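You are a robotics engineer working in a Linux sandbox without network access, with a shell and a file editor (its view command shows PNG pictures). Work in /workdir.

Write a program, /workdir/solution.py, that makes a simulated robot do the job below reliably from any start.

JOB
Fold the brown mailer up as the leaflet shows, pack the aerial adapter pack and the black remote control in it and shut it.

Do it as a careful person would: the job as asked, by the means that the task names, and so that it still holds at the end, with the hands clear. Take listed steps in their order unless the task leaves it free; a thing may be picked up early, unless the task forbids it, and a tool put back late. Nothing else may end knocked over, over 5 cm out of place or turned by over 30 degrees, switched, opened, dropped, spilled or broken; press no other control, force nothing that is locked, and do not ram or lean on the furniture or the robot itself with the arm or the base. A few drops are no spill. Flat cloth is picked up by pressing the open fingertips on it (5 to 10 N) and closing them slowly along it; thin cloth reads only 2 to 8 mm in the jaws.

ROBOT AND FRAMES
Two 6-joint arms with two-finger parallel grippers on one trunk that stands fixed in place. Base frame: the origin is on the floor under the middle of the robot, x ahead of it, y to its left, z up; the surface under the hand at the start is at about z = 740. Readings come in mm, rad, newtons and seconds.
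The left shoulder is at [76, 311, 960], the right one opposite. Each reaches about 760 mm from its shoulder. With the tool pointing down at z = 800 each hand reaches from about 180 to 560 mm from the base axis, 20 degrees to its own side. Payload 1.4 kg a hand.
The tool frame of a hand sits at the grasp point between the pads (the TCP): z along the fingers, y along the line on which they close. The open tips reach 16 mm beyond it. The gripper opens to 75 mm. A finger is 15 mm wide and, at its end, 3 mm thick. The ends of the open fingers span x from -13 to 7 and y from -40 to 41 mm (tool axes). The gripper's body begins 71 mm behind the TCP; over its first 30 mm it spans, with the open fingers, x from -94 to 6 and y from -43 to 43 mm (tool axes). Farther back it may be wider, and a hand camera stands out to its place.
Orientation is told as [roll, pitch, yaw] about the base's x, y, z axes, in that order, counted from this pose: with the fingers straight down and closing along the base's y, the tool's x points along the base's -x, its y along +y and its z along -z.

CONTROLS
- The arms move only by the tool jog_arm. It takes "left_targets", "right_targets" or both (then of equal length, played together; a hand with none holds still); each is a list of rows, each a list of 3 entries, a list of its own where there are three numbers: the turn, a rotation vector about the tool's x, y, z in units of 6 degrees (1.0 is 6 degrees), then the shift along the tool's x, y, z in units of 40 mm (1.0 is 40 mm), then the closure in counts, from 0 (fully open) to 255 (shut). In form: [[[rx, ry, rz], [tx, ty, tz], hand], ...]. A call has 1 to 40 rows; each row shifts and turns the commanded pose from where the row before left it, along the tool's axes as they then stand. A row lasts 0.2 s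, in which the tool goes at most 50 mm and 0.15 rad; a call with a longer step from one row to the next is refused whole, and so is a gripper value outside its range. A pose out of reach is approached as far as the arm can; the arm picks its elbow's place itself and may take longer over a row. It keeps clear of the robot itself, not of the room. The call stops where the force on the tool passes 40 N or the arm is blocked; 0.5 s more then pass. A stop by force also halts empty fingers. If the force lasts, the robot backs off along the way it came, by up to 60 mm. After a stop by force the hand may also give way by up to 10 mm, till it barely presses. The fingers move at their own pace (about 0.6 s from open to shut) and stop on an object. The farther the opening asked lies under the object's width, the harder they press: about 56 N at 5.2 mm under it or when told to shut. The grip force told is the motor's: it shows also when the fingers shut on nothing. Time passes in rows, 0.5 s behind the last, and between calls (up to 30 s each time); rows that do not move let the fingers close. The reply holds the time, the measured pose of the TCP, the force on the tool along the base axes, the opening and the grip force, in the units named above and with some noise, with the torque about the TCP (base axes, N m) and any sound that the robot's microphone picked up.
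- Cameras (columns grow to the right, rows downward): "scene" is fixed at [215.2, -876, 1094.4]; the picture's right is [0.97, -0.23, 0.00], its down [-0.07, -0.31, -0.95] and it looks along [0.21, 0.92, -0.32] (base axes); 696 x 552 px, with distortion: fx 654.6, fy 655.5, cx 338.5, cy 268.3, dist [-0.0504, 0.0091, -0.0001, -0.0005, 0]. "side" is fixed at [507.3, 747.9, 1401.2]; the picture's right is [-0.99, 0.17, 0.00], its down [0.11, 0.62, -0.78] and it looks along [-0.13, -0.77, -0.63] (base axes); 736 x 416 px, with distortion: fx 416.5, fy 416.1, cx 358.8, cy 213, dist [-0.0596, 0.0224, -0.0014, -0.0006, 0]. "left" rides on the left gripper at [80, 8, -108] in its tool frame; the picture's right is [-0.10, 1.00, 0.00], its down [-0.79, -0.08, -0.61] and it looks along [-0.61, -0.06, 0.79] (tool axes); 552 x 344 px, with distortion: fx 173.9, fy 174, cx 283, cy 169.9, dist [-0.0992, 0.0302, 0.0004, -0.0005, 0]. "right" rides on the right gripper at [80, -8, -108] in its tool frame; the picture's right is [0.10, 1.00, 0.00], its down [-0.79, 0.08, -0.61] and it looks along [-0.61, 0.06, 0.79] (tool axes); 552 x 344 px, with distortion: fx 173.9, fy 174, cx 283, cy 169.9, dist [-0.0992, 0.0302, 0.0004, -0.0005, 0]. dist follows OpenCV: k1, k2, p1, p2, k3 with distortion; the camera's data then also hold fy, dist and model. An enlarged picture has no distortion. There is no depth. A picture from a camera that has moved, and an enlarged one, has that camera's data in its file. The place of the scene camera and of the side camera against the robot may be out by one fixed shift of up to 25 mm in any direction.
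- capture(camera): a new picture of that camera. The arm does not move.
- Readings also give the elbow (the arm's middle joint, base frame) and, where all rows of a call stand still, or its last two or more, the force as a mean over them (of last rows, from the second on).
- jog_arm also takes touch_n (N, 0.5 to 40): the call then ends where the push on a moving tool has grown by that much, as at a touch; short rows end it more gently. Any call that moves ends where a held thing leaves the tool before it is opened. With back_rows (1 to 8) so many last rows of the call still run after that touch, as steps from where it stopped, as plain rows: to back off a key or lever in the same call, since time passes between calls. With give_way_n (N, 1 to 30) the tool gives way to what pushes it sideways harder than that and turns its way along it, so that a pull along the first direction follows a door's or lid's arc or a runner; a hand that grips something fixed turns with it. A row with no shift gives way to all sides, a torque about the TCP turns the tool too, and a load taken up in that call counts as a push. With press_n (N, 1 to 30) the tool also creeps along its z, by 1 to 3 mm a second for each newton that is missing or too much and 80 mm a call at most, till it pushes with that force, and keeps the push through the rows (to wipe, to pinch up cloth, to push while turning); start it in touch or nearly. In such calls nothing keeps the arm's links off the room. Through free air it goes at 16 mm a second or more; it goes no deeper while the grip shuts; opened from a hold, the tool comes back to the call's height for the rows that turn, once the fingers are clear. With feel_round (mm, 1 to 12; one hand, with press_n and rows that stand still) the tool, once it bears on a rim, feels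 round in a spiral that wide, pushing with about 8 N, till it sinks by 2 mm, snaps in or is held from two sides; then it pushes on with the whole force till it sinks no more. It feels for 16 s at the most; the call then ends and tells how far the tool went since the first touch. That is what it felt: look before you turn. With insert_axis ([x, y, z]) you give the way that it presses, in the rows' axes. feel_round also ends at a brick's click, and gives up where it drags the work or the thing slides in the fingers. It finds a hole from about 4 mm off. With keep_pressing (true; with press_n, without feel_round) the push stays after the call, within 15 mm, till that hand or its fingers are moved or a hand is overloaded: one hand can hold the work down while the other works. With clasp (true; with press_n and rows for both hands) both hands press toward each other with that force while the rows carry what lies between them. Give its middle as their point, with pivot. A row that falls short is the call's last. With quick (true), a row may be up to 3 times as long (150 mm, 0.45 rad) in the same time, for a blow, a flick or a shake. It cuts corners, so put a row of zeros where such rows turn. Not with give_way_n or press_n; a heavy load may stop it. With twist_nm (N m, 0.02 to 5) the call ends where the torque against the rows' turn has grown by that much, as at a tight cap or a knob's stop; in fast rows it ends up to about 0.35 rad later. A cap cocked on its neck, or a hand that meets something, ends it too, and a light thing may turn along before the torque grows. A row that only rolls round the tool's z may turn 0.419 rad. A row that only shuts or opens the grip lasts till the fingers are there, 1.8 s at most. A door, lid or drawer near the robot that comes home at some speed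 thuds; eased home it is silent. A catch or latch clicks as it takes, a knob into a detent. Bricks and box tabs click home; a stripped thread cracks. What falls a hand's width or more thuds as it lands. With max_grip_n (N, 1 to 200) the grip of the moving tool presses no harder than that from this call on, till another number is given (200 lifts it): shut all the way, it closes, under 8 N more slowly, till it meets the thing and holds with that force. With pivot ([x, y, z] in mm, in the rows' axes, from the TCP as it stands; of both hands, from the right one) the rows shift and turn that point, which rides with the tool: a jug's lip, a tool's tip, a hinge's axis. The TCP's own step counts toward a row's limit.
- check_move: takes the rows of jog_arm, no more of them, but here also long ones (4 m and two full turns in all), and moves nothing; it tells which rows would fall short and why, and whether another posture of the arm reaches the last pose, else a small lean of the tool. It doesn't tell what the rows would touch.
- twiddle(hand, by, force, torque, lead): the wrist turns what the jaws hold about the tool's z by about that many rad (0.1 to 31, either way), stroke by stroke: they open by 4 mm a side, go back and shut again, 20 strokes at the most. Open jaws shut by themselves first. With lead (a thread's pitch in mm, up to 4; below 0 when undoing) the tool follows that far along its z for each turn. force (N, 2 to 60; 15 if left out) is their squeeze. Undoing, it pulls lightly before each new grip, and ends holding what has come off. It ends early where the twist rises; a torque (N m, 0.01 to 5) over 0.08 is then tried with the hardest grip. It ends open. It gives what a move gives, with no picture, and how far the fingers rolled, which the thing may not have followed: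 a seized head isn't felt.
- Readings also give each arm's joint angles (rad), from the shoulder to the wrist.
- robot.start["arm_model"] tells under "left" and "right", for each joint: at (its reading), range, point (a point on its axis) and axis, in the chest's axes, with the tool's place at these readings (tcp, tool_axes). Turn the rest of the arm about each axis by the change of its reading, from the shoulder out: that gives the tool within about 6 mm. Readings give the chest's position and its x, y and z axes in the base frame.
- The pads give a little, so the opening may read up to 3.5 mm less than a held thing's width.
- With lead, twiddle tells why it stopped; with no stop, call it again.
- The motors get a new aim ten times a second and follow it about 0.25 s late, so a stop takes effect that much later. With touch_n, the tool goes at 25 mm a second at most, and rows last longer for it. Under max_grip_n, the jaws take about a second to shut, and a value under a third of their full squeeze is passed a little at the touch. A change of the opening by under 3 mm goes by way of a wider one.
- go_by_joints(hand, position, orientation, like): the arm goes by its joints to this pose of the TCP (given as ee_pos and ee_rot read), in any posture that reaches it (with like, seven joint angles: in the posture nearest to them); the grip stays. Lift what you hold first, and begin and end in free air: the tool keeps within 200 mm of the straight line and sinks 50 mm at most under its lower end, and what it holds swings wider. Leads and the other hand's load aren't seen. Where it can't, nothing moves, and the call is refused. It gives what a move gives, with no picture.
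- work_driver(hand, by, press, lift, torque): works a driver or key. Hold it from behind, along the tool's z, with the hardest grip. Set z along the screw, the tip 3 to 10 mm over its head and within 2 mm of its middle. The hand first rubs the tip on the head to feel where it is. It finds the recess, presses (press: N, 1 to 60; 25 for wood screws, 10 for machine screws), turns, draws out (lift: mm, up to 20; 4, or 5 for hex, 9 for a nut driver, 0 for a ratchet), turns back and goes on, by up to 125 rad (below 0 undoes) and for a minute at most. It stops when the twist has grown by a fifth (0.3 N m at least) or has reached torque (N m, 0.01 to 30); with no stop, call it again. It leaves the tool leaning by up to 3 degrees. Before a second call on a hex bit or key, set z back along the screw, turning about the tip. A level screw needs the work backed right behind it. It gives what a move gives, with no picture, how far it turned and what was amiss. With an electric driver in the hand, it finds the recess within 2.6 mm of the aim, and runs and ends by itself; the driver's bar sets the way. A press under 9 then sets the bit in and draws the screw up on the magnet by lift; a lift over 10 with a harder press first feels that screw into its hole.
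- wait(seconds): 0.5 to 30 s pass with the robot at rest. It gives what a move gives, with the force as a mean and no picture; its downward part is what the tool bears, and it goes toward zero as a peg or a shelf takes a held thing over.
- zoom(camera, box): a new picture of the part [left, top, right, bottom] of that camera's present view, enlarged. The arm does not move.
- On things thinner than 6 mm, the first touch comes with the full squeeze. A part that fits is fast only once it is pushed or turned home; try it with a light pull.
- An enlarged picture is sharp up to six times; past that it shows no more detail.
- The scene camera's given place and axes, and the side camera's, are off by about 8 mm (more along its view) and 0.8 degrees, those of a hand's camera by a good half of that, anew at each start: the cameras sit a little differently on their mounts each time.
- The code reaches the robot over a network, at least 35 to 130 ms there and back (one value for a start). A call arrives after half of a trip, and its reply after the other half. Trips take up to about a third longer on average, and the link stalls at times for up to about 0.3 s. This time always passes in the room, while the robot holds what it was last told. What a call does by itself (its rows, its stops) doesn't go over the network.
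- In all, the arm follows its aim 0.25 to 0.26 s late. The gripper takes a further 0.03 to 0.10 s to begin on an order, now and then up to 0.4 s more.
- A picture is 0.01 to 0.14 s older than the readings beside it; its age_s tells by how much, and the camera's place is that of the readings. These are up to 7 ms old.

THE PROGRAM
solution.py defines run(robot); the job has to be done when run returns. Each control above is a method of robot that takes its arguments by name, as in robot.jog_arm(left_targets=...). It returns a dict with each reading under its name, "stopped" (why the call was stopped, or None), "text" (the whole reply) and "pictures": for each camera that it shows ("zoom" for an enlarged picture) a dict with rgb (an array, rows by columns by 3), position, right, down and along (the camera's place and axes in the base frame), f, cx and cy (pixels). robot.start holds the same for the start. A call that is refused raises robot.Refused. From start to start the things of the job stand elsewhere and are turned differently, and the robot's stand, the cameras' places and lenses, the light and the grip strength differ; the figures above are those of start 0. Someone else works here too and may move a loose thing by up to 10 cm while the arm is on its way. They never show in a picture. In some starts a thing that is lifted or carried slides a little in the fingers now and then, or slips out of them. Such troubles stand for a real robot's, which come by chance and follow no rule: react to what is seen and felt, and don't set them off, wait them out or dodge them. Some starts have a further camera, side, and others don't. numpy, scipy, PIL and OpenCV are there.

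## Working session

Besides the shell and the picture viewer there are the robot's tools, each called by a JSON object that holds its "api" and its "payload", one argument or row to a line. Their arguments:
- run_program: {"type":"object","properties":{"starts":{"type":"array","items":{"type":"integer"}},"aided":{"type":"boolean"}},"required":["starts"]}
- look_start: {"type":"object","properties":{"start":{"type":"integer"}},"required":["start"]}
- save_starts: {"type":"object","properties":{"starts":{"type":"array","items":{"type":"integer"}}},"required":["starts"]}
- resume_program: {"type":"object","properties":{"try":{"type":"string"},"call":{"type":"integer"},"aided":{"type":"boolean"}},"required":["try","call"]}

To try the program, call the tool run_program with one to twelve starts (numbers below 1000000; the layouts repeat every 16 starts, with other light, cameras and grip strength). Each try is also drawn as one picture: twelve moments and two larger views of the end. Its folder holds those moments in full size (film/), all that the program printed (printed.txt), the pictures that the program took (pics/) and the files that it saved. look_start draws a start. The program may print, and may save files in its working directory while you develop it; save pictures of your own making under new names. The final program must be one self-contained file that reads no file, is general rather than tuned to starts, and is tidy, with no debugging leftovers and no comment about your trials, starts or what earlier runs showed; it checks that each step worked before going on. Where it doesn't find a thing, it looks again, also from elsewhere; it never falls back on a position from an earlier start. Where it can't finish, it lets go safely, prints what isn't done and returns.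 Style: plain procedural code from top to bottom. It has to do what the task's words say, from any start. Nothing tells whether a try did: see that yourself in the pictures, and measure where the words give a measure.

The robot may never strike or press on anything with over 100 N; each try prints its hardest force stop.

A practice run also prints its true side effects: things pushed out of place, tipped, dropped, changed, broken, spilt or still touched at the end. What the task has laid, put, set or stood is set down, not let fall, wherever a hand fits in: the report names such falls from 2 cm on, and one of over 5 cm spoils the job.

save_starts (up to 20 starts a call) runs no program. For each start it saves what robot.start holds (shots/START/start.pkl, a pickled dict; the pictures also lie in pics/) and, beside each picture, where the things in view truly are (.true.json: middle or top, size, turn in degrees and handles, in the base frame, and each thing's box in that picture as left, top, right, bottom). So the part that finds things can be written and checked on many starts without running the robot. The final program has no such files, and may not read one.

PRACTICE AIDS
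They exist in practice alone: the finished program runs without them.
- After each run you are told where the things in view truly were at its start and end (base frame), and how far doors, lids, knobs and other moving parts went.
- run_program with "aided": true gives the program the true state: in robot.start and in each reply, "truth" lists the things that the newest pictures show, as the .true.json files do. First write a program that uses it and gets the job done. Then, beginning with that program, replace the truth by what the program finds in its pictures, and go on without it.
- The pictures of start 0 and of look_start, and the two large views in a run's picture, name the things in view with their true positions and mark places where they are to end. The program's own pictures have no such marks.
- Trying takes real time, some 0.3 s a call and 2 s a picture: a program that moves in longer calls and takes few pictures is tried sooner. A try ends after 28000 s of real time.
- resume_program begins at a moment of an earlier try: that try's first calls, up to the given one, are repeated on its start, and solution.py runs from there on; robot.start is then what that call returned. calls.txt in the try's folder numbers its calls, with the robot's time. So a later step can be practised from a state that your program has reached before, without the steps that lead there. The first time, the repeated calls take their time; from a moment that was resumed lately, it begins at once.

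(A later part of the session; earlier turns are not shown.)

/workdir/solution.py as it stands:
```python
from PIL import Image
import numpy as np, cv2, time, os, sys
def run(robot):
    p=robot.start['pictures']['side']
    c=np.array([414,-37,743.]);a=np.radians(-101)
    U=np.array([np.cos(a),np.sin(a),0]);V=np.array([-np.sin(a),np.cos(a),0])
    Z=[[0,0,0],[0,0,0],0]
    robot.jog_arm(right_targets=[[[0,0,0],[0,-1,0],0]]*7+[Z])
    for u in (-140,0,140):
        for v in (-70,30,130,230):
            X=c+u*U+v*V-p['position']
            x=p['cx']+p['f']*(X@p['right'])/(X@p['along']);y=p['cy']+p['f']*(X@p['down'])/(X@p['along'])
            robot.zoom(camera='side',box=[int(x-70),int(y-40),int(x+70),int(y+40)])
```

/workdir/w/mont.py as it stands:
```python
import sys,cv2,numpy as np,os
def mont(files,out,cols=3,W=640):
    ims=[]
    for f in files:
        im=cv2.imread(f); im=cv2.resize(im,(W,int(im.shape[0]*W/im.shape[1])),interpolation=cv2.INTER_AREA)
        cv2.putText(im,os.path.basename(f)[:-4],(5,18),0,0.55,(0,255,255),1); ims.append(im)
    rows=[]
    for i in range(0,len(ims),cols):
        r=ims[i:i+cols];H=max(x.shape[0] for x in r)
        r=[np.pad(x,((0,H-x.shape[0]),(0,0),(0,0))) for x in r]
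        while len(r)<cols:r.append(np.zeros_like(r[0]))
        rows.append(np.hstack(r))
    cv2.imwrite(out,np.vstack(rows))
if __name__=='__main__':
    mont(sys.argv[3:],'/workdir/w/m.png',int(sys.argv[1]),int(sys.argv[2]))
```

View /workdir/w/m.png

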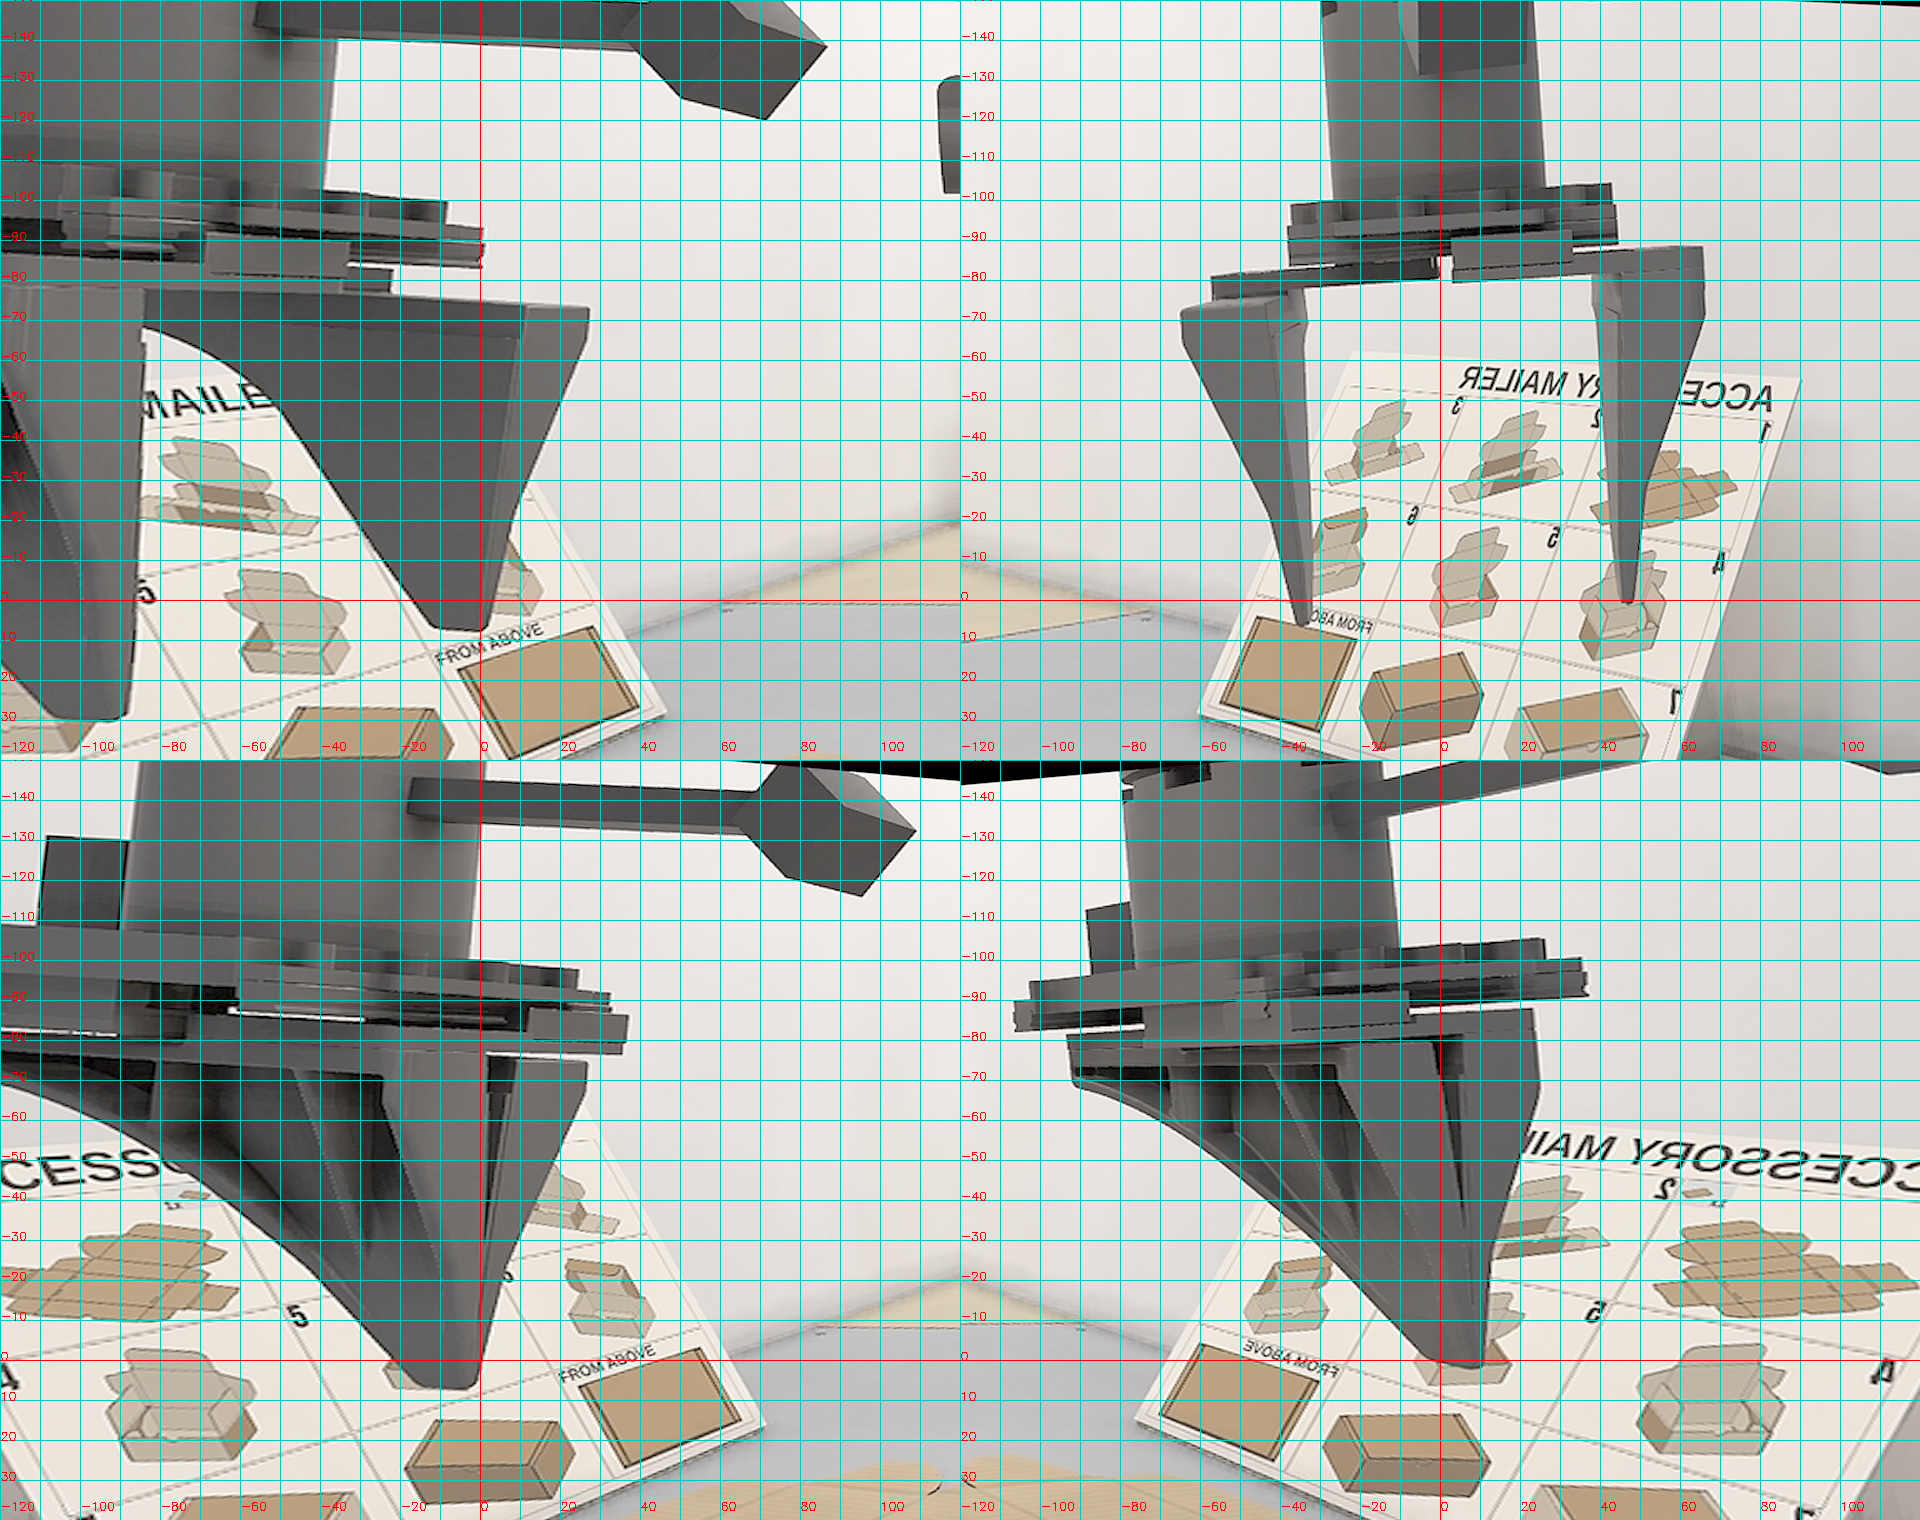

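```bash
mkdir -p /workdir/src; cd /workdir; cat > src/a_geom.py <<'E'
import numpy as np
import cv2
from scipy.optimize import least_squares
from scipy.spatial.transform import Rotation

# ---------------------------------------------------------------- frames

HANDS = ("left", "right")
DOWN = np.diag([-1.0, 1.0, -1.0])


def vec(*a):
    return np.array(a, float)


def unit(v):
    v = np.asarray(v, float)
    return v / np.linalg.norm(v)


def rot(rv):
    return cv2.Rodrigues(np.asarray(rv, float))[0]


def rotvec(R):
    return Rotation.from_matrix(R).as_rotvec()


def rot_z(deg):
    return rot([0, 0, np.radians(deg)])


def frame(R=np.eye(3), p=(0, 0, 0)):
    T = np.eye(4)
    T[:3, :3] = R
    T[:3, 3] = p
    return T


def inv(T):
    return frame(T[:3, :3].T, -T[:3, :3].T @ T[:3, 3])


def apply(T, P):
    return np.asarray(P, float) @ T[:3, :3].T + T[:3, 3]


def turn_about(point, axis, rad):
    R = rot(np.asarray(axis, float) * rad)
    return frame(R, point - R @ point)


def twist(x):
    return frame(rot(x[3:6]), x[:3])


def blend(A, B, t):
    R = A[:3, :3] @ rot(t * rotvec(A[:3, :3].T @ B[:3, :3]))
    return frame(R, A[:3, 3] + t * (B[:3, 3] - A[:3, 3]))


def gap(A, B):
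    return np.linalg.norm(A[:3, 3] - B[:3, 3]), np.linalg.norm(rotvec(A[:3, :3].T @ B[:3, :3]))


def yaw_of(T):
    return np.degrees(np.arctan2(T[1, 0], T[0, 0]))


def wrap(deg):
    return (deg + 180.0) % 360.0 - 180.0


# ---------------------------------------------------------------- the mailer
# Its frame: u along the floor's long side, v from the front wall to the lid, w up from the table.

CARD = 3.0


def mirrored(half):
    return half + [(-u, v) for u, v in half[::-1]]


def make_panels():
    """name: (parent, a point on the crease, the crease's axis, outline in the flat blank)"""
    notch = [(11.2, -119.4), (9.7, -113.8), (5.6, -109.7), (0.1, -108.4)]
    tuck = [(77.2, 229), (77.2, 263.5), (75.2, 272.4), (70.3, 279.2), (63.3, 283.7), (55, 285.3)]
    panels = {
        "floor": (None, None, None, mirrored([(93.3, -56.5), (93.3, 56.5)])),
        "front": ("floor", (0, -56.5), (-1, 0), mirrored([(90.2, -56.5), (90.2, -119.4)] + notch)),
        "back": ("floor", (0, 56.5), (1, 0), mirrored([(90.2, 56.5), (90.2, 119.4)])),
        "lid": ("back", (0, 119.4), (1, 0), mirrored([(82, 119.4), (82, 229)])),
        "tuck": ("lid", (0, 229), (1, 0), mirrored(tuck)),
    }
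    ear = [(90.2, 59.8), (138.7, 59.8), (142.3, 63.6), (142.3, 101.6), (117.7, 115.3), (90.2, 117.2)]
    outer = [(93.3, 56.3), (99.3, 57.8), (156.3, 57.8)]
    inner = [(163.2, 53.6), (223.5, 50.7), (223.5, 40.6), (226.5, 38.6), (226.5, 20.8), (223.5, 18.8)]
    wing = [(82, 122), (90.2, 123.2), (100, 127.4), (109.2, 134.2), (117.8, 143), (135.2, 168.2),
            (135.2, 203), (82, 222)]
    for s, tag in ((1, "+"), (-1, "-")):
        def side(points):
            return [(s * u, v) for u, v in points]

        def both(points):
            return side(points + [(u, -v) for u, v in points[::-1]])
        axis = (0, -s)
        panels["front ear" + tag] = ("front", (s * 90.0, 0), axis, side([(u, -v) for u, v in ear]))
        panels["back ear" + tag] = ("back", (s * 90.0, 0), axis, side(ear))
        panels["outer" + tag] = ("floor", (s * 93.3, 0), axis, both(outer))
        panels["top" + tag] = ("outer" + tag, (s * 156.3, 0), axis, both([(156.3, 53.8), (163.2, 53.6)]))
        panels["inner" + tag] = ("top" + tag, (s * 163.2, 0), axis, both(inner))
        panels["wing" + tag] = ("lid", (s * 82.0, 0), axis, side(wing))
    return panels


PANELS = make_panels()
SLOTS = [[(s * 84.6, t * 18.0), (s * 89.2, t * 18.0), (s * 89.2, t * 41.7), (s * 84.6, t * 41.7)]
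         for s in (1, -1) for t in (1, -1)]


def panel_frames(angles):
    """Where each panel is, in the mailer's frame, with the creases at these angles (degrees)."""
    out = {}
    for name, (parent, point, axis, _) in PANELS.items():
        if parent is None:
            out[name] = np.eye(4)
        else:
            hinge = turn_about(vec(*point, CARD / 2), vec(*axis, 0), np.radians(angles.get(name, 0.0)))
            out[name] = out[parent] @ hinge
    return out


# ---------------------------------------------------------------- the arms

JOINTS = [0, 1, 3, 4, 5, 6]


def arm_chain(start, hand):
    m = start["arm_model"][hand]
    chest = vec(0, 0, 960.0)
    return {"at": np.array(m["at"])[JOINTS], "range": np.array(m["range"])[JOINTS],
            "point": np.array(m["point"])[JOINTS] + chest,
            "axis": np.array([unit(m["axis"][j]) for j in JOINTS]),
            "tool": frame(Rotation.from_matrix(np.array(m["tool_axes"]).T).as_matrix(), m["tcp"] + chest)}


def forward(chain, q):
    """The tool's pose, and the joints' points and axes, at the joint angles q."""
    T = np.eye(4)
    points, axes = [], []
    for j in range(6):
        points.append(T[:3, :3] @ chain["point"][j] + T[:3, 3])
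        axes.append(T[:3, :3] @ chain["axis"][j])
        T = T @ turn_about(chain["point"][j], chain["axis"][j], q[j] - chain["at"][j])
    return T @ chain["tool"], np.array(points), np.array(axes)


def inverse(chain, goal, q, limited=True):
    """Joint angles near q for the pose, and by how much (mm) they miss it."""
    q = np.array(q, float)
    for _ in range(60):
        T, points, axes = forward(chain, q)
        e = np.r_[goal[:3, 3] - T[:3, 3], 200 * rotvec(goal[:3, :3] @ T[:3, :3].T)]
        if np.linalg.norm(e) < 0.02:
            break
        J = np.vstack([np.cross(axes, T[:3, 3] - points).T, 200 * axes.T])
        step = np.linalg.solve(J.T @ J + 20 * np.eye(6), J.T @ e)
        q += step * min(1.0, 0.4 / np.abs(step).max())
        if limited:
            q = np.clip(q, chain["range"][:, 0], chain["range"][:, 1])
    return q, np.linalg.norm(e)


def read_pose(reply, hand):
    R = Rotation.from_euler("xyz", reply[hand + "_ee_rot"]).as_matrix() @ DOWN
    return frame(R, reply[hand + "_ee_pos"])


def read_joints(reply, hand):
    return np.array(reply[hand + "_joint angles"])[JOINTS]
E
cat > w/reach.py <<'E'
import pickle,sys
exec(open('src/a_geom.py').read())
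np.set_printoptions(precision=2,suppress=True,linewidth=200)
st=pickle.load(open('shots/0/start.pkl','rb'))
ch=arm_chain(st,'right')
for s in range(1,5):
    s2=pickle.load(open(f'shots/{s}/start.pkl','rb'))
    print(gap(forward(ch,read_joints(s2,'right'))[0],read_pose(s2,'right')))
for yaw in (0,90,-90,180):
  print('yaw',yaw)
  for y in range(-400,201,100):
    o=[]
    for x in range(150,651,50):
        q,e=inverse(ch,frame(rot_z(yaw)@DOWN,[x,y,756]),ch['at'])
        m=np.minimum(q-ch['range'][:,0],ch['range'][:,1]-q)
        o.append('   --  ' if e>1 else 'j%d:%4.0f'%(m.argmin()+1,np.degrees(m.min())))
    print(y,' '.join(o))
print(np.degrees(inverse(ch,frame(DOWN,[350,0,756]),ch['at'])[0]))
print(forward(ch,inverse(ch,frame(DOWN,[350,-300,756]),ch['at'])[0])[1])
E
python3 w/reach.py
```

```text
(np.float64(0.25352526223483995), np.float64(0.0007381646504918556))
(np.float64(0.7306684077074731), np.float64(0.0016332627760124432))
(np.float64(0.34912086795047637), np.float64(0.0012003907247325697))
(np.float64(0.47943340522865846), np.float64(0.0009412245208389522))
yaw 0
-400 j3:  15 j3:  25 j3:  36 j3:  48 j4:  57 j4:  50 j4:  42 j4:  31    --      --      --  
-300 j3:   8 j3:  19 j3:  31 j3:  43 j3:  57 j4:  52 j4:  44 j4:  34 j4:  11    --      --  
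-200 j3:  15 j3:  25 j3:  36 j3:  48 j4:  57 j4:  50 j4:  42 j4:  31    --      --      --  
-100 j3:  33 j3:  40 j3:  50 j4:  57 j4:  51 j4:  44 j4:  35 j4:  20    --      --      --  
0 j6:  52 j4:  57 j4:  53 j4:  48 j4:  41 j4:  33 j4:  18    --      --      --      --  
100 j4:  46 j4:  43 j4:  38 j4:  32 j4:  21    --      --      --      --      --      --  
200 j4:  23 j4:  13    --      --      --      --      --      --      --      --      --  
yaw 90
-400    --   j6:   6 j6:  12 j6:  15 j6:  17 j6:  19 j6:  20 j6:  21 j6:  21    --      --  
-300 j3:   1 j3:  11 j3:  22 j3:  33 j6:  37 j6:  35 j6:  34 j6:  34 j4:  31    --      --  
-200 j3:  16 j3:  23 j3:  32 j3:  42 j3:  54 j6:  51 j4:  47 j4:  38 j4:  26    --      --  
-100 j3:  37 j3:  43 j3:  50 j4:  58 j4:  53 j4:  47 j4:  39 j4:  28    --      --      --  
0 j4:  56 j4:  54 j4:  51 j4:  47 j4:  41 j4:  34 j4:  22    --      --      --      --  
100 j4:  40 j4:  38 j4:  34 j4:  28 j4:  15    --      --      --      --      --      --  
200    --      --      --      --      --      --      --      --      --      --      --  
yaw -90
-400 j3:  16 j3:  23 j3:  32 j3:  42 j3:  54 j6:  51 j4:  47 j4:  38 j4:  26    --      --  
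-300 j3:   1 j3:  11 j3:  22 j3:  33 j6:  37 j6:  35 j6:  34 j6:  34 j4:  31    --      --  
-200    --   j6:   6 j6:  12 j6:  15 j6:  17 j6:  19 j6:  20 j6:  21 j6:  21    --      --  
-100    --      --      --      --   j6:   0 j6:   3 j6:   6 j6:   8 j6:  10    --      --  
0    --      --      --      --      --      --      --      --      --      --      --  
100    --      --      --      --      --      --      --      --      --      --      --  
200    --      --      --      --      --      --      --      --      --      --      --  
yaw 180
-400 j3:   3    --      --      --      --      --      --      --      --      --      --  
-300    --      --      --      --      --      --      --      --      --      --      --  
-200    --      --      --      --      --      --      --      --      --      --      --  
-100    --      --      --      --      --      --      --      --      --      --      --  
0    --      --      --      --      --      --      --      --      --      --      --  
100    --      --      --      --      --      --      --      --      --      --      --  
200    --      --      --      --      --      --      --      --      --      --      --  
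[41.93 52.53 80.76 46.71 90.   41.93]
[[  60.   -300.    919.1 ]
 [  79.96 -300.    960.  ]
 [ 223.13 -299.94 1181.77]
 [ 393.97 -299.99  996.27]
 [ 433.51 -300.01  922.29]
 [ 394.   -299.99  886.97]]
```

```bash
cd /workdir; cat > src/b_motion.py <<'E'

# ---------------------------------------------------------------- moving


class Trouble(Exception):
    """A step did not work and the job cannot go on."""


S = {}


def begin(robot):
    S.clear()
    S.update(robot=robot, last=robot.start, aim={}, grip={}, chain={})
    for hand in HANDS:
        S["chain"][hand] = arm_chain(robot.start, hand)
        S["aim"][hand] = read_pose(robot.start, hand)
        S["grip"][hand] = 0


def counts(opening):
    return int(np.clip(round(255 * (1 - opening / 75.0)), 0, 255))


def row_between(A, B, grip):
    D = inv(A) @ B
    return [(rotvec(D[:3, :3]) / np.radians(6)).tolist(), (D[:3, 3] / 40).tolist(), int(grip)]


def send(aims, grips=None, **options):
    """Plays lists of commanded poses (one a row) on one hand or both. Returns why it stopped, or None."""
    n = max(len(a) for a in aims.values())
    for first in range(0, n, 40):
        rows, ends = {}, {}
        for hand, poses in aims.items():
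            at, rows[hand + "_targets"] = S["aim"][hand], []
            for i in range(first, min(n, first + 40)):
                to = poses[min(i, len(poses) - 1)]
                if grips and hand in grips:
                    S["grip"][hand] = grips[hand][min(i, len(grips[hand]) - 1)]
                rows[hand + "_targets"].append(row_between(at, to, S["grip"][hand]))
                at = to
            ends[hand] = at
        S["last"] = S["robot"].jog_arm(**rows, **options)
        S["aim"].update(ends)
        if S["last"]["stopped"]:
            for hand in aims:
                S["aim"][hand] = read_pose(S["last"], hand)
            return S["last"]["stopped"]
    return None


def steps(A, B, mm=40.0, rad=0.13):
    d, a = gap(A, B)
    n = max(1, int(np.ceil(max(d / mm, a / rad))))
    return [blend(A, B, (i + 1) / n) for i in range(n)]


def tool(p, yaw=0.0, lean=0.0, toward=0.0):
    """A tool pose: fin toward `yaw`, the fingers leaning by `lean` so that they point toward `toward`."""
    t = np.radians(toward)
    return frame(rot(np.radians(lean) * vec(np.sin(t), -np.cos(t), 0)) @ rot_z(yaw) @ DOWN, p)
E
cat > w/build.sh <<'E'
#!/bin/bash
# usage: build.sh main.py   -> solution.py = src/[a-y]_*.py + main
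cd /workdir; cat src/[a-y]_*.py "$@" > solution.py; python3 -m py_compile solution.py && echo built
E
chmod +x w/build.sh
cat > w/e1.py <<'E'
import pickle,time
def run(robot):
    begin(robot); rng=np.random.default_rng(1)
    data=[]
    send({'left':steps(S['aim']['left'],tool([280,330,930],0))})
    for hand,s in (('right',1),('left',-1)):
        P=[(350,-100,880,0,0,0),(350,-100,800,0,0,0),(350,0,790,90,0,0),(300,-150,790,90,0,0),(300,-150,790,90,30,90),(320,-100,790,0,35,90),
           (300,0,790,0,30,0),(300,0,790,-50,0,0),(380,0,790,140,0,0),(420,-60,800,90,25,0),(280,-60,800,90,25,180),(330,-50,790,45,40,45),(330,-50,790,45,20,225),(350,-100,800,0,0,0)]
        for x,y,z,yaw,lean,to in P:
            g=tool([x,s*y,z],s*yaw,lean,s*to)
            t=time.time()
            st=send({hand:steps(S['aim'][hand],g)+[g]})
            r=S['last']
            pic=robot.capture(camera=hand)['pictures'][hand]
            data.append((hand,g,{k:v for k,v in r.items() if k!='pictures'},pic))
            print(hand,st,np.round(read_pose(r,hand)[:3,3]-g[:3,3],1),np.round(np.degrees(gap(read_pose(r,hand),g)[1]),1),r[hand+'_wrist_force'],round(time.time()-t,1))
        send({hand:steps(S['aim'][hand],tool([280,-330*s,930],0))})
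    pickle.dump((data,robot.start),open('cal.pkl','wb'))
E
w/build.sh w/e1.py
```

```text
built
```

{"api": "run_program", "payload": {
  "starts": [15],
  "aided": true
}}

```text
start 15: the program ran to its end; ended at 57 s after 59 calls; force stops 0; side effects: none; picture: runs/007_start15/film.png
truly, at the start (base frame, mm): brown mailer middle [297.0, -20.0, 741.0], turned -88.0 degrees; aerial adapter pack middle [283.0, -416.0, 750.0], turned 65.0 degrees; brown mailer inside top [301.0, -20.0, 743.0], turned -88.0 degrees; black remote control middle [354.0, 287.0, 749.0], turned -84.0 degrees; brown mailer right inner wall middle [306.0, -214.0, 741.0], turned to 0.0 degrees (shut 90.0, open 0.0); brown mailer right wall top middle [304.0, -179.0, 741.0], turned to 0.0 degrees (shut 90.0, open 0.0); brown mailer right outer wall middle [303.0, -145.0, 741.0], turned to -0.0 degrees (shut 90.0, open 0.0); brown mailer left outer wall middle [292.0, 105.0, 741.0], turned to -0.0 degrees (shut 90.0, open 0.0); brown mailer left wall top middle [290.0, 140.0, 741.0], turned to 0.0 degrees (shut 90.0, open 0.0); brown mailer right back ear middle [389.0, -131.0, 741.0], turned to 0.0 degrees (shut 90.0, open 0.0); brown mailer left back ear middle [379.0, 99.0, 741.0], turned to 0.0 degrees (shut 90.0, open 0.0); brown mailer left inner wall middle [289.0, 174.0, 741.0], turned to 0.0 degrees (shut 90.0, open 0.0); brown mailer right front ear middle [216.0, -138.0, 741.0], turned to -0.0 degrees (shut 90.0, open 0.0); brown mailer left front ear middle [206.0, 91.0, 741.0], turned to -0.0 degrees (shut 90.0, open 0.0); brown mailer back wall middle [385.0, -16.0, 741.0], turned to -0.0 degrees (shut 90.0, open 0.0); brown mailer left lid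 wing middle [467.0, 93.0, 741.0], turned to 0.0 degrees (shut 90.0, open 0.0)
truly, at the end (base frame, mm): brown mailer middle [300.0, -15.0, 742.0], turned -88.0 degrees; aerial adapter pack middle [283.0, -416.0, 750.0], turned 65.0 degrees; brown mailer inside top [304.0, -15.0, 743.0], turned -88.0 degrees; black remote control middle [354.0, 287.0, 749.0], turned -84.0 degrees; brown mailer left front ear middle [210.0, 98.0, 742.0], turned to 0.0 degrees (shut 90.0, open 0.0); brown mailer right front ear middle [216.0, -132.0, 742.0], turned to 0.1 degrees (shut 90.0, open 0.0); brown mailer front wall middle [212.0, -17.0, 742.0], turned to 0.0 degrees (shut 90.0, open 0.0); brown mailer left outer wall middle [296.0, 110.0, 742.0], turned to -0.0 degrees (shut 90.0, open 0.0); brown mailer left wall top middle [296.0, 145.0, 742.0], turned to 0.3 degrees (shut 90.0, open 0.0); brown mailer right outer wall middle [303.0, -140.0, 742.0], turned to -0.0 degrees (shut 90.0, open 0.0); brown mailer left inner wall middle [295.0, 179.0, 742.0], turned to 0.0 degrees (shut 90.0, open 0.0); brown mailer right wall top middle [304.0, -174.0, 742.0], turned to 0.2 degrees (shut 90.0, open 0.0); brown mailer right inner wall middle [305.0, -209.0, 742.0], turned to 0.0 degrees (shut 90.0, open 0.0); brown mailer left back ear middle [383.0, 103.0, 742.0], turned to 0.0 degrees (shut 90.0, open 0.0); brown mailer right back ear middle [389.0, -127.0, 742.0], turned to 0.1 degrees (shut 90.0, open 0.0); brown mailer back wall middle [388.0, -12.0, 742.0], turned to -0.0 degrees (shut 90.0, open 0.0)
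truly, parts that move: brown mailer right inner wall turns from 90 (shut) to 0 (open) degrees: 0 at the start, 0 to 0 on the way, 0 at the end; brown mailer right wall top turns from 90 (shut) to 0 (open) degrees: 0 at the start, 0 to 0.2 on the way, 0.2 at the end; brown mailer right outer wall turns from 90 (shut) to 0 (open) degrees: -0 at the start, -0 to -0 on the way, -0 at the end; brown mailer left outer wall turns from 90 (shut) to 0 (open) degrees: -0 at the start, -0 to -0 on the way, -0 at the end; brown mailer left wall top turns from 90 (shut) to 0 (open) degrees: 0 at the start, 0 to 0.3 on the way, 0.3 at the end; brown mailer right back ear turns from 90 (shut) to 0 (open) degrees: 0 at the start, 0 to 0.1 on the way, 0.1 at the end; brown mailer left back ear turns from 90 (shut) to 0 (open) degrees: 0 at the start, 0 to 0 on the way, 0 at the end; brown mailer left inner wall turns from 90 (shut) to 0 (open) degrees: 0 at the start, 0 to 0 on the way, 0 at the end
right None [-0.6 -0.3 -0.2] 0.5 [-1.2, -0.1, -0.1] 2.0
right None [ 1.1 -0.9  0.3] 0.7 [1.3, 0.0, -0.2] 1.6
right None [0.8 0.3 0.9] 0.7 [1.0, 0.3, -1.0] 3.3
right None [ 2.1  3.3 -1.7] 0.5 [0.5, 0.2, -0.3] 2.1
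right None [-1.2  0.5 -1.7] 0.5 [0.5, 1.5, 0.0] 2.4
right None [-0.4 -0.3 -0.5] 0.3 [-0.2, 1.4, 0.5] 5.6
right None [  4.8 -20.1   2.4] 10.2 [-0.2, -0.5, 0.7] 2.5
right None [  3.4 -22.3   0.8] 9.4 [-0.3, -0.2, 0.3] 4.4
right None [-61.  -21.7  -4.4] 139.4 [-2.5, -1.3, -0.5] 3.7
right None [-101.    38.4  -14.3] 172.5 [0.6, 0.3, -0.7] 2.2
right None [59.1 39.2 -8. ] 169.2 [1.2, -0.6, -0.4] 2.6
right None [ 9.5 28.3  3.4] 130.7 [0.0, 0.9, -0.1] 2.0
right None [17.4 24.5 26.4] 132.6 [0.3, -4.0, 11.4] 5.4
right None [-2.9 75.1 15.9] 104.0 [3.5, -1.8, 5.7] 2.0
left None [0.5 0.9 4.2] 0.4 [-0.7, -0.2, 1.3] 2.9
left None [ 2.  -0.9  3.8] 0.4 [-0.4, 0.0, -0.9] 2.4
left None [ 0.4 -0.5  0.5] 0.4 [-0.4, 0.2, -0.4] 4.1
left None [-0.7 -0.1 -0.5] 0.2 [1.2, -1.4, -1.2] 3.5
left None [-0.5 -0.6 -0.5] 0.3 [0.3, -0.1, -0.3] 3.1
left None [-0.8 -0.2  0.9] 0.3 [-0.7, 0.4, 0.5] 5.4
left None [ 5.8 24.4 -1. ] 11.1 [0.3, 0.5, -1.5] 3.2
left None [ 3.7 23.9  0.3] 10.9 [-1.0, 0.4, 0.9] 4.1
left None [-59.9  23.7  -3. ] 138.8 [-0.6, -0.2, -0.3] 3.7
left None [-98.7 -35.5 -12.8] 173.9 [-0.5, 0.7, -0.3] 1.9
left None [ 60.  -36.3  -5.8] 170.1 [0.3, -1.0, -0.3] 2.3
left None [  9.5 -24.3   3.8] 132.1 [-0.7, 1.2, 0.3] 1.7
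left None [ 16.9 -21.8  25.1] 132.4 [0.6, 2.8, 5.8] 4.2
left None [ -2.8 -71.7  14.7] 104.4 [1.0, 0.1, 6.5] 2.5
```

```bash
cd /workdir; cd runs/007*/pics; python3 /workdir/w/mont.py 4 480 $(ls *_right.png | tail -14)
```

```text
(no output)
```

View /workdir/w/m.png

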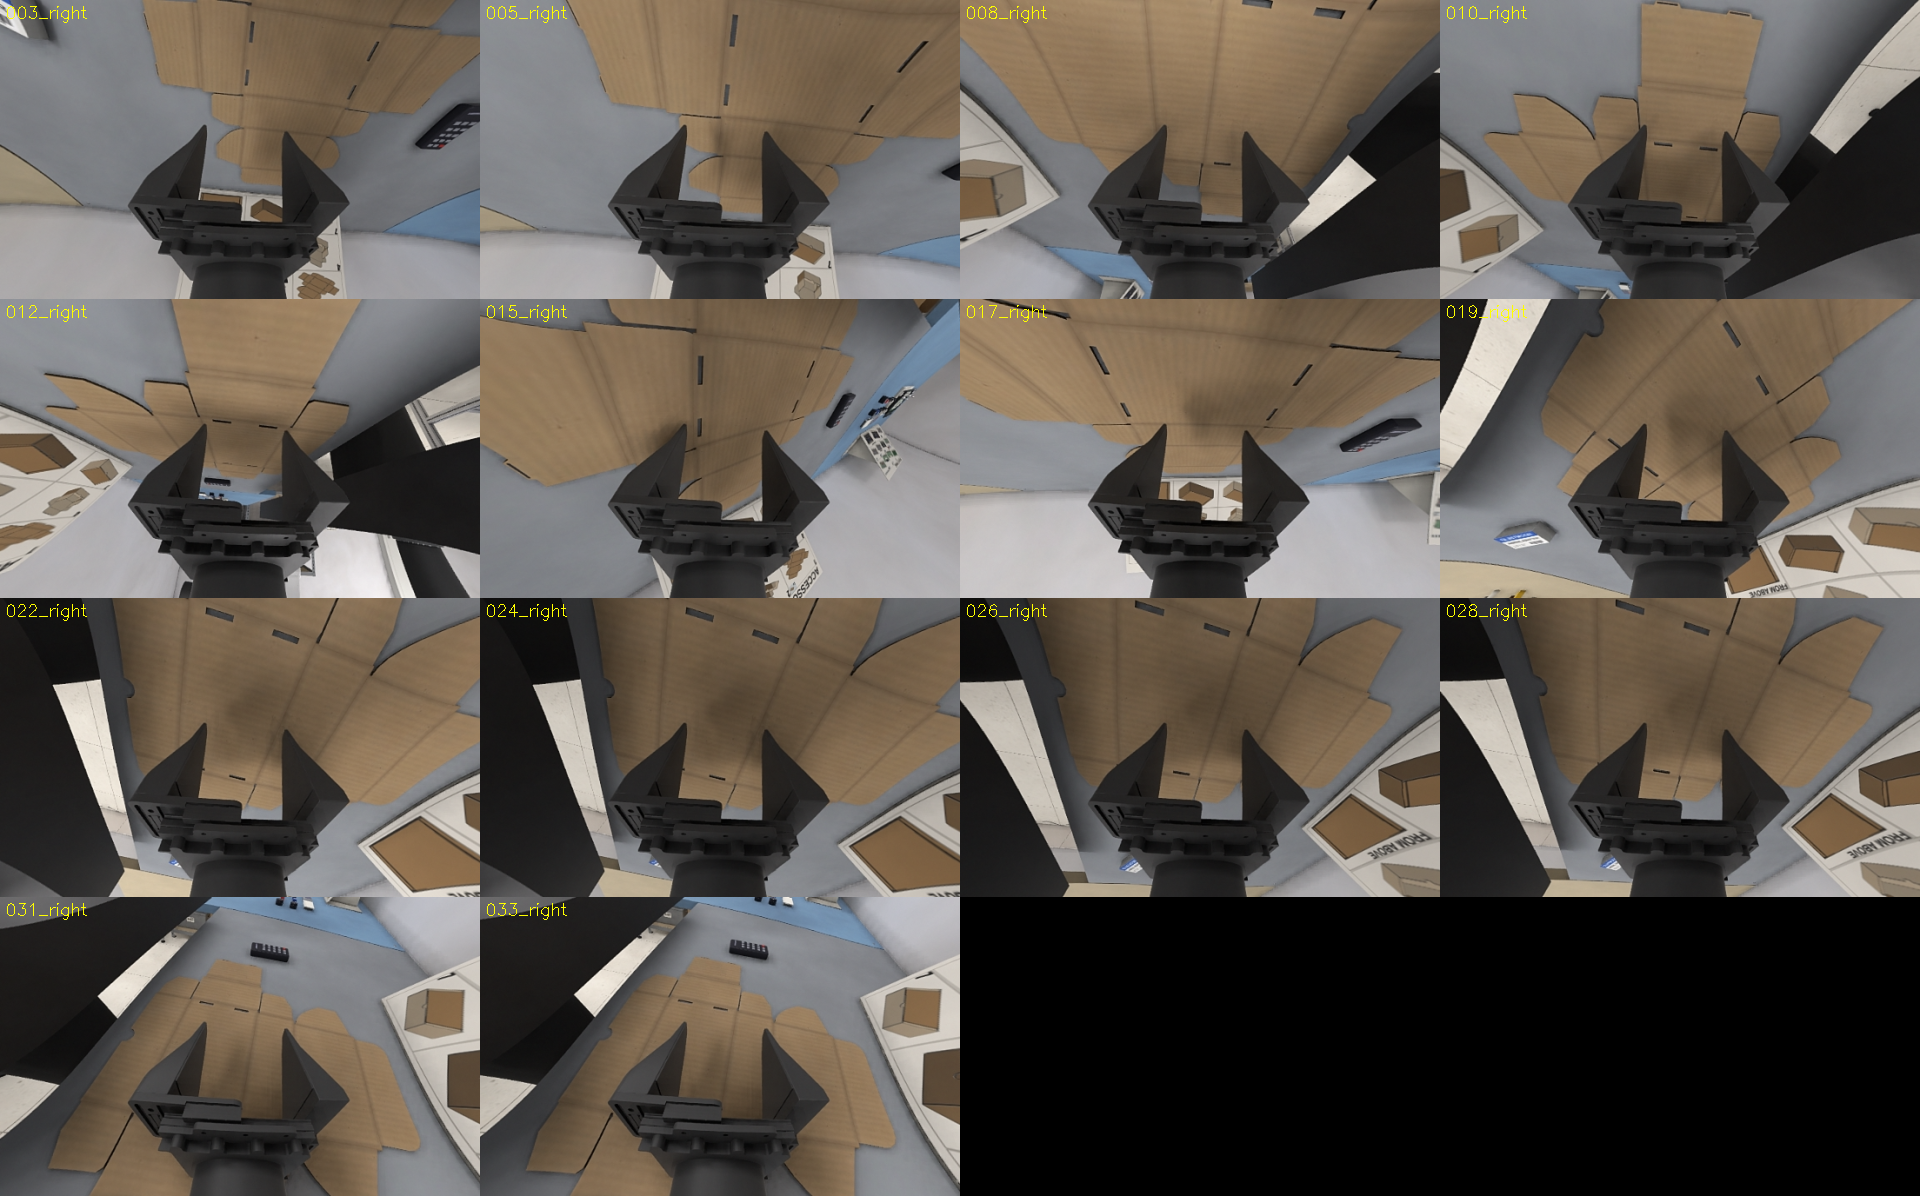

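```bash
cd /workdir; python3 -c "
import pickle
d,st=pickle.load(open('runs/007_start15/cal.pkl','rb'))
for i in (5,6,7,8,12):
    print(i,{k:v for k,v in d[i][2].items() if not k.startswith('left_') and k not in('text','truth','chest axes','chest position')}, [l for l in d[i][2]['text'].split('\n') if not l.startswith(('left_','right_','chest','time'))])
print('truth' in d[3][2], d[3][3].keys())
"
```

```text
5 {'stopped': None, 'time_s': 15.0, 'right_ee_pos': [319.6, -100.3, 789.5], 'right_ee_rot': [0.606, -0.003, 0.0], 'right_wrist_force': [-0.2, 1.4, 0.5], 'right_wrist_torque': [-0.02, -0.03, -0.03], 'right_width': 75.1, 'right_finger_force': 0.1, 'right_joint angles': [0.333, 0.489, 0.0, 2.204, 0.223, 1.004, 0.398], 'right_elbow': [195.5, -252.9, 1192.8], "right joints allow a turn about the tool's z of": [1.571, -2.618]} ["right joints allow a turn about the tool's z of: [1.571, -2.618]"]
6 {'stopped': None, 'time_s': 16.9, 'right_ee_pos': [304.8, -20.1, 792.4], 'right_ee_rot': [0.15, -0.414, -0.028], 'right_wrist_force': [-0.2, -0.5, 0.7], 'right_wrist_torque': [0.03, 0.04, 0.0], 'right_width': 75.1, 'right_finger_force': 0.1, 'right_joint angles': [0.864, 0.408, 0.0, 2.159, 0.19, 1.789, 0.819], 'right_elbow': [141.6, -201.1, 1202.3], 'right hand out of reach, approached as far as the arm can': "row 6 (row 6: the arm would meet the robot's body; short by 7.0 mm and 0.052 rad)", "right joints allow a turn about the tool's z of": [1.222, -2.967]} ["right hand out of reach, approached as far as the arm can: row 6 (row 6: the arm would meet the robot's body; short by 7.0 mm and 0.052 rad)", "right joints allow a turn about the tool's z of: [1.222, -2.967]"]
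7 {'stopped': None, 'time_s': 19.3, 'right_ee_pos': [303.4, -22.3, 790.8], 'right_ee_rot': [0.01, 0.159, -0.831], 'right_wrist_force': [-0.3, -0.2, 0.3], 'right_wrist_torque': [-0.01, -0.04, 0.02], 'right_width': 75.1, 'right_finger_force': 0.1, 'right_joint angles': [0.661, 0.599, 0.0, 1.88, 0.667, 1.412, 1.492], 'right_elbow': [192.0, -195.4, 1179.3], "right joints allow a turn about the tool's z of": [0.524, -3.665]} ["right joints allow a turn about the tool's z of: [0.524, -3.665]"]
8 {'stopped': None, 'time_s': 21.0, 'right_ee_pos': [319.0, -21.7, 785.6], 'right_ee_rot': [-0.093, 0.14, -1.416], 'right_wrist_force': [-2.5, -1.3, -0.5], 'right_wrist_torque': [0.0, -0.02, 0.01], 'right_width': 75.1, 'right_finger_force': 0.1, 'right_joint angles': [0.646, 0.581, 0.0, 1.932, 0.644, 1.405, 2.054], 'right_elbow': [193.3, -198.8, 1182.8], 'right hand out of reach, approached as far as the arm can': 'row 5 (row 5: joint 6 at its end (1 is at the shoulder); short by 2.0 mm and 0.07 rad)', "right joints allow a turn about the tool's z of": [0.0, -4.189]} ['right hand out of reach, approached as far as the arm can: row 5 (row 5: joint 6 at its end (1 is at the shoulder); short by 2.0 mm and 0.07 rad)', "right joints allow a turn about the tool's z of: [0.0, -4.189]"]
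12 {'stopped': None, 'time_s': 26.4, 'right_ee_pos': [347.4, -25.5, 816.4], 'right_ee_rot': [-0.066, 1.243, -1.484], 'right_wrist_force': [0.3, -4.0, 11.4], 'right_wrist_torque': [-1.22, 0.44, 0.17], 'right_width': 75.1, 'right_finger_force': 0.1, 'right_joint angles': [0.323, 0.85, 0.0, 2.21, -0.368, 0.367, 2.072], 'right_elbow': [267.5, -229.9, 1134.1], "right joints allow a turn about the tool's z of": [0.0, -4.189]} ["right joints allow a turn about the tool's z of: [0.0, -4.189]"]
True dict_keys(['position', 'right', 'down', 'along', 'f', 'cx', 'cy', 'fy', 'dist', 'model', 'age_s', 'rgb'])
```

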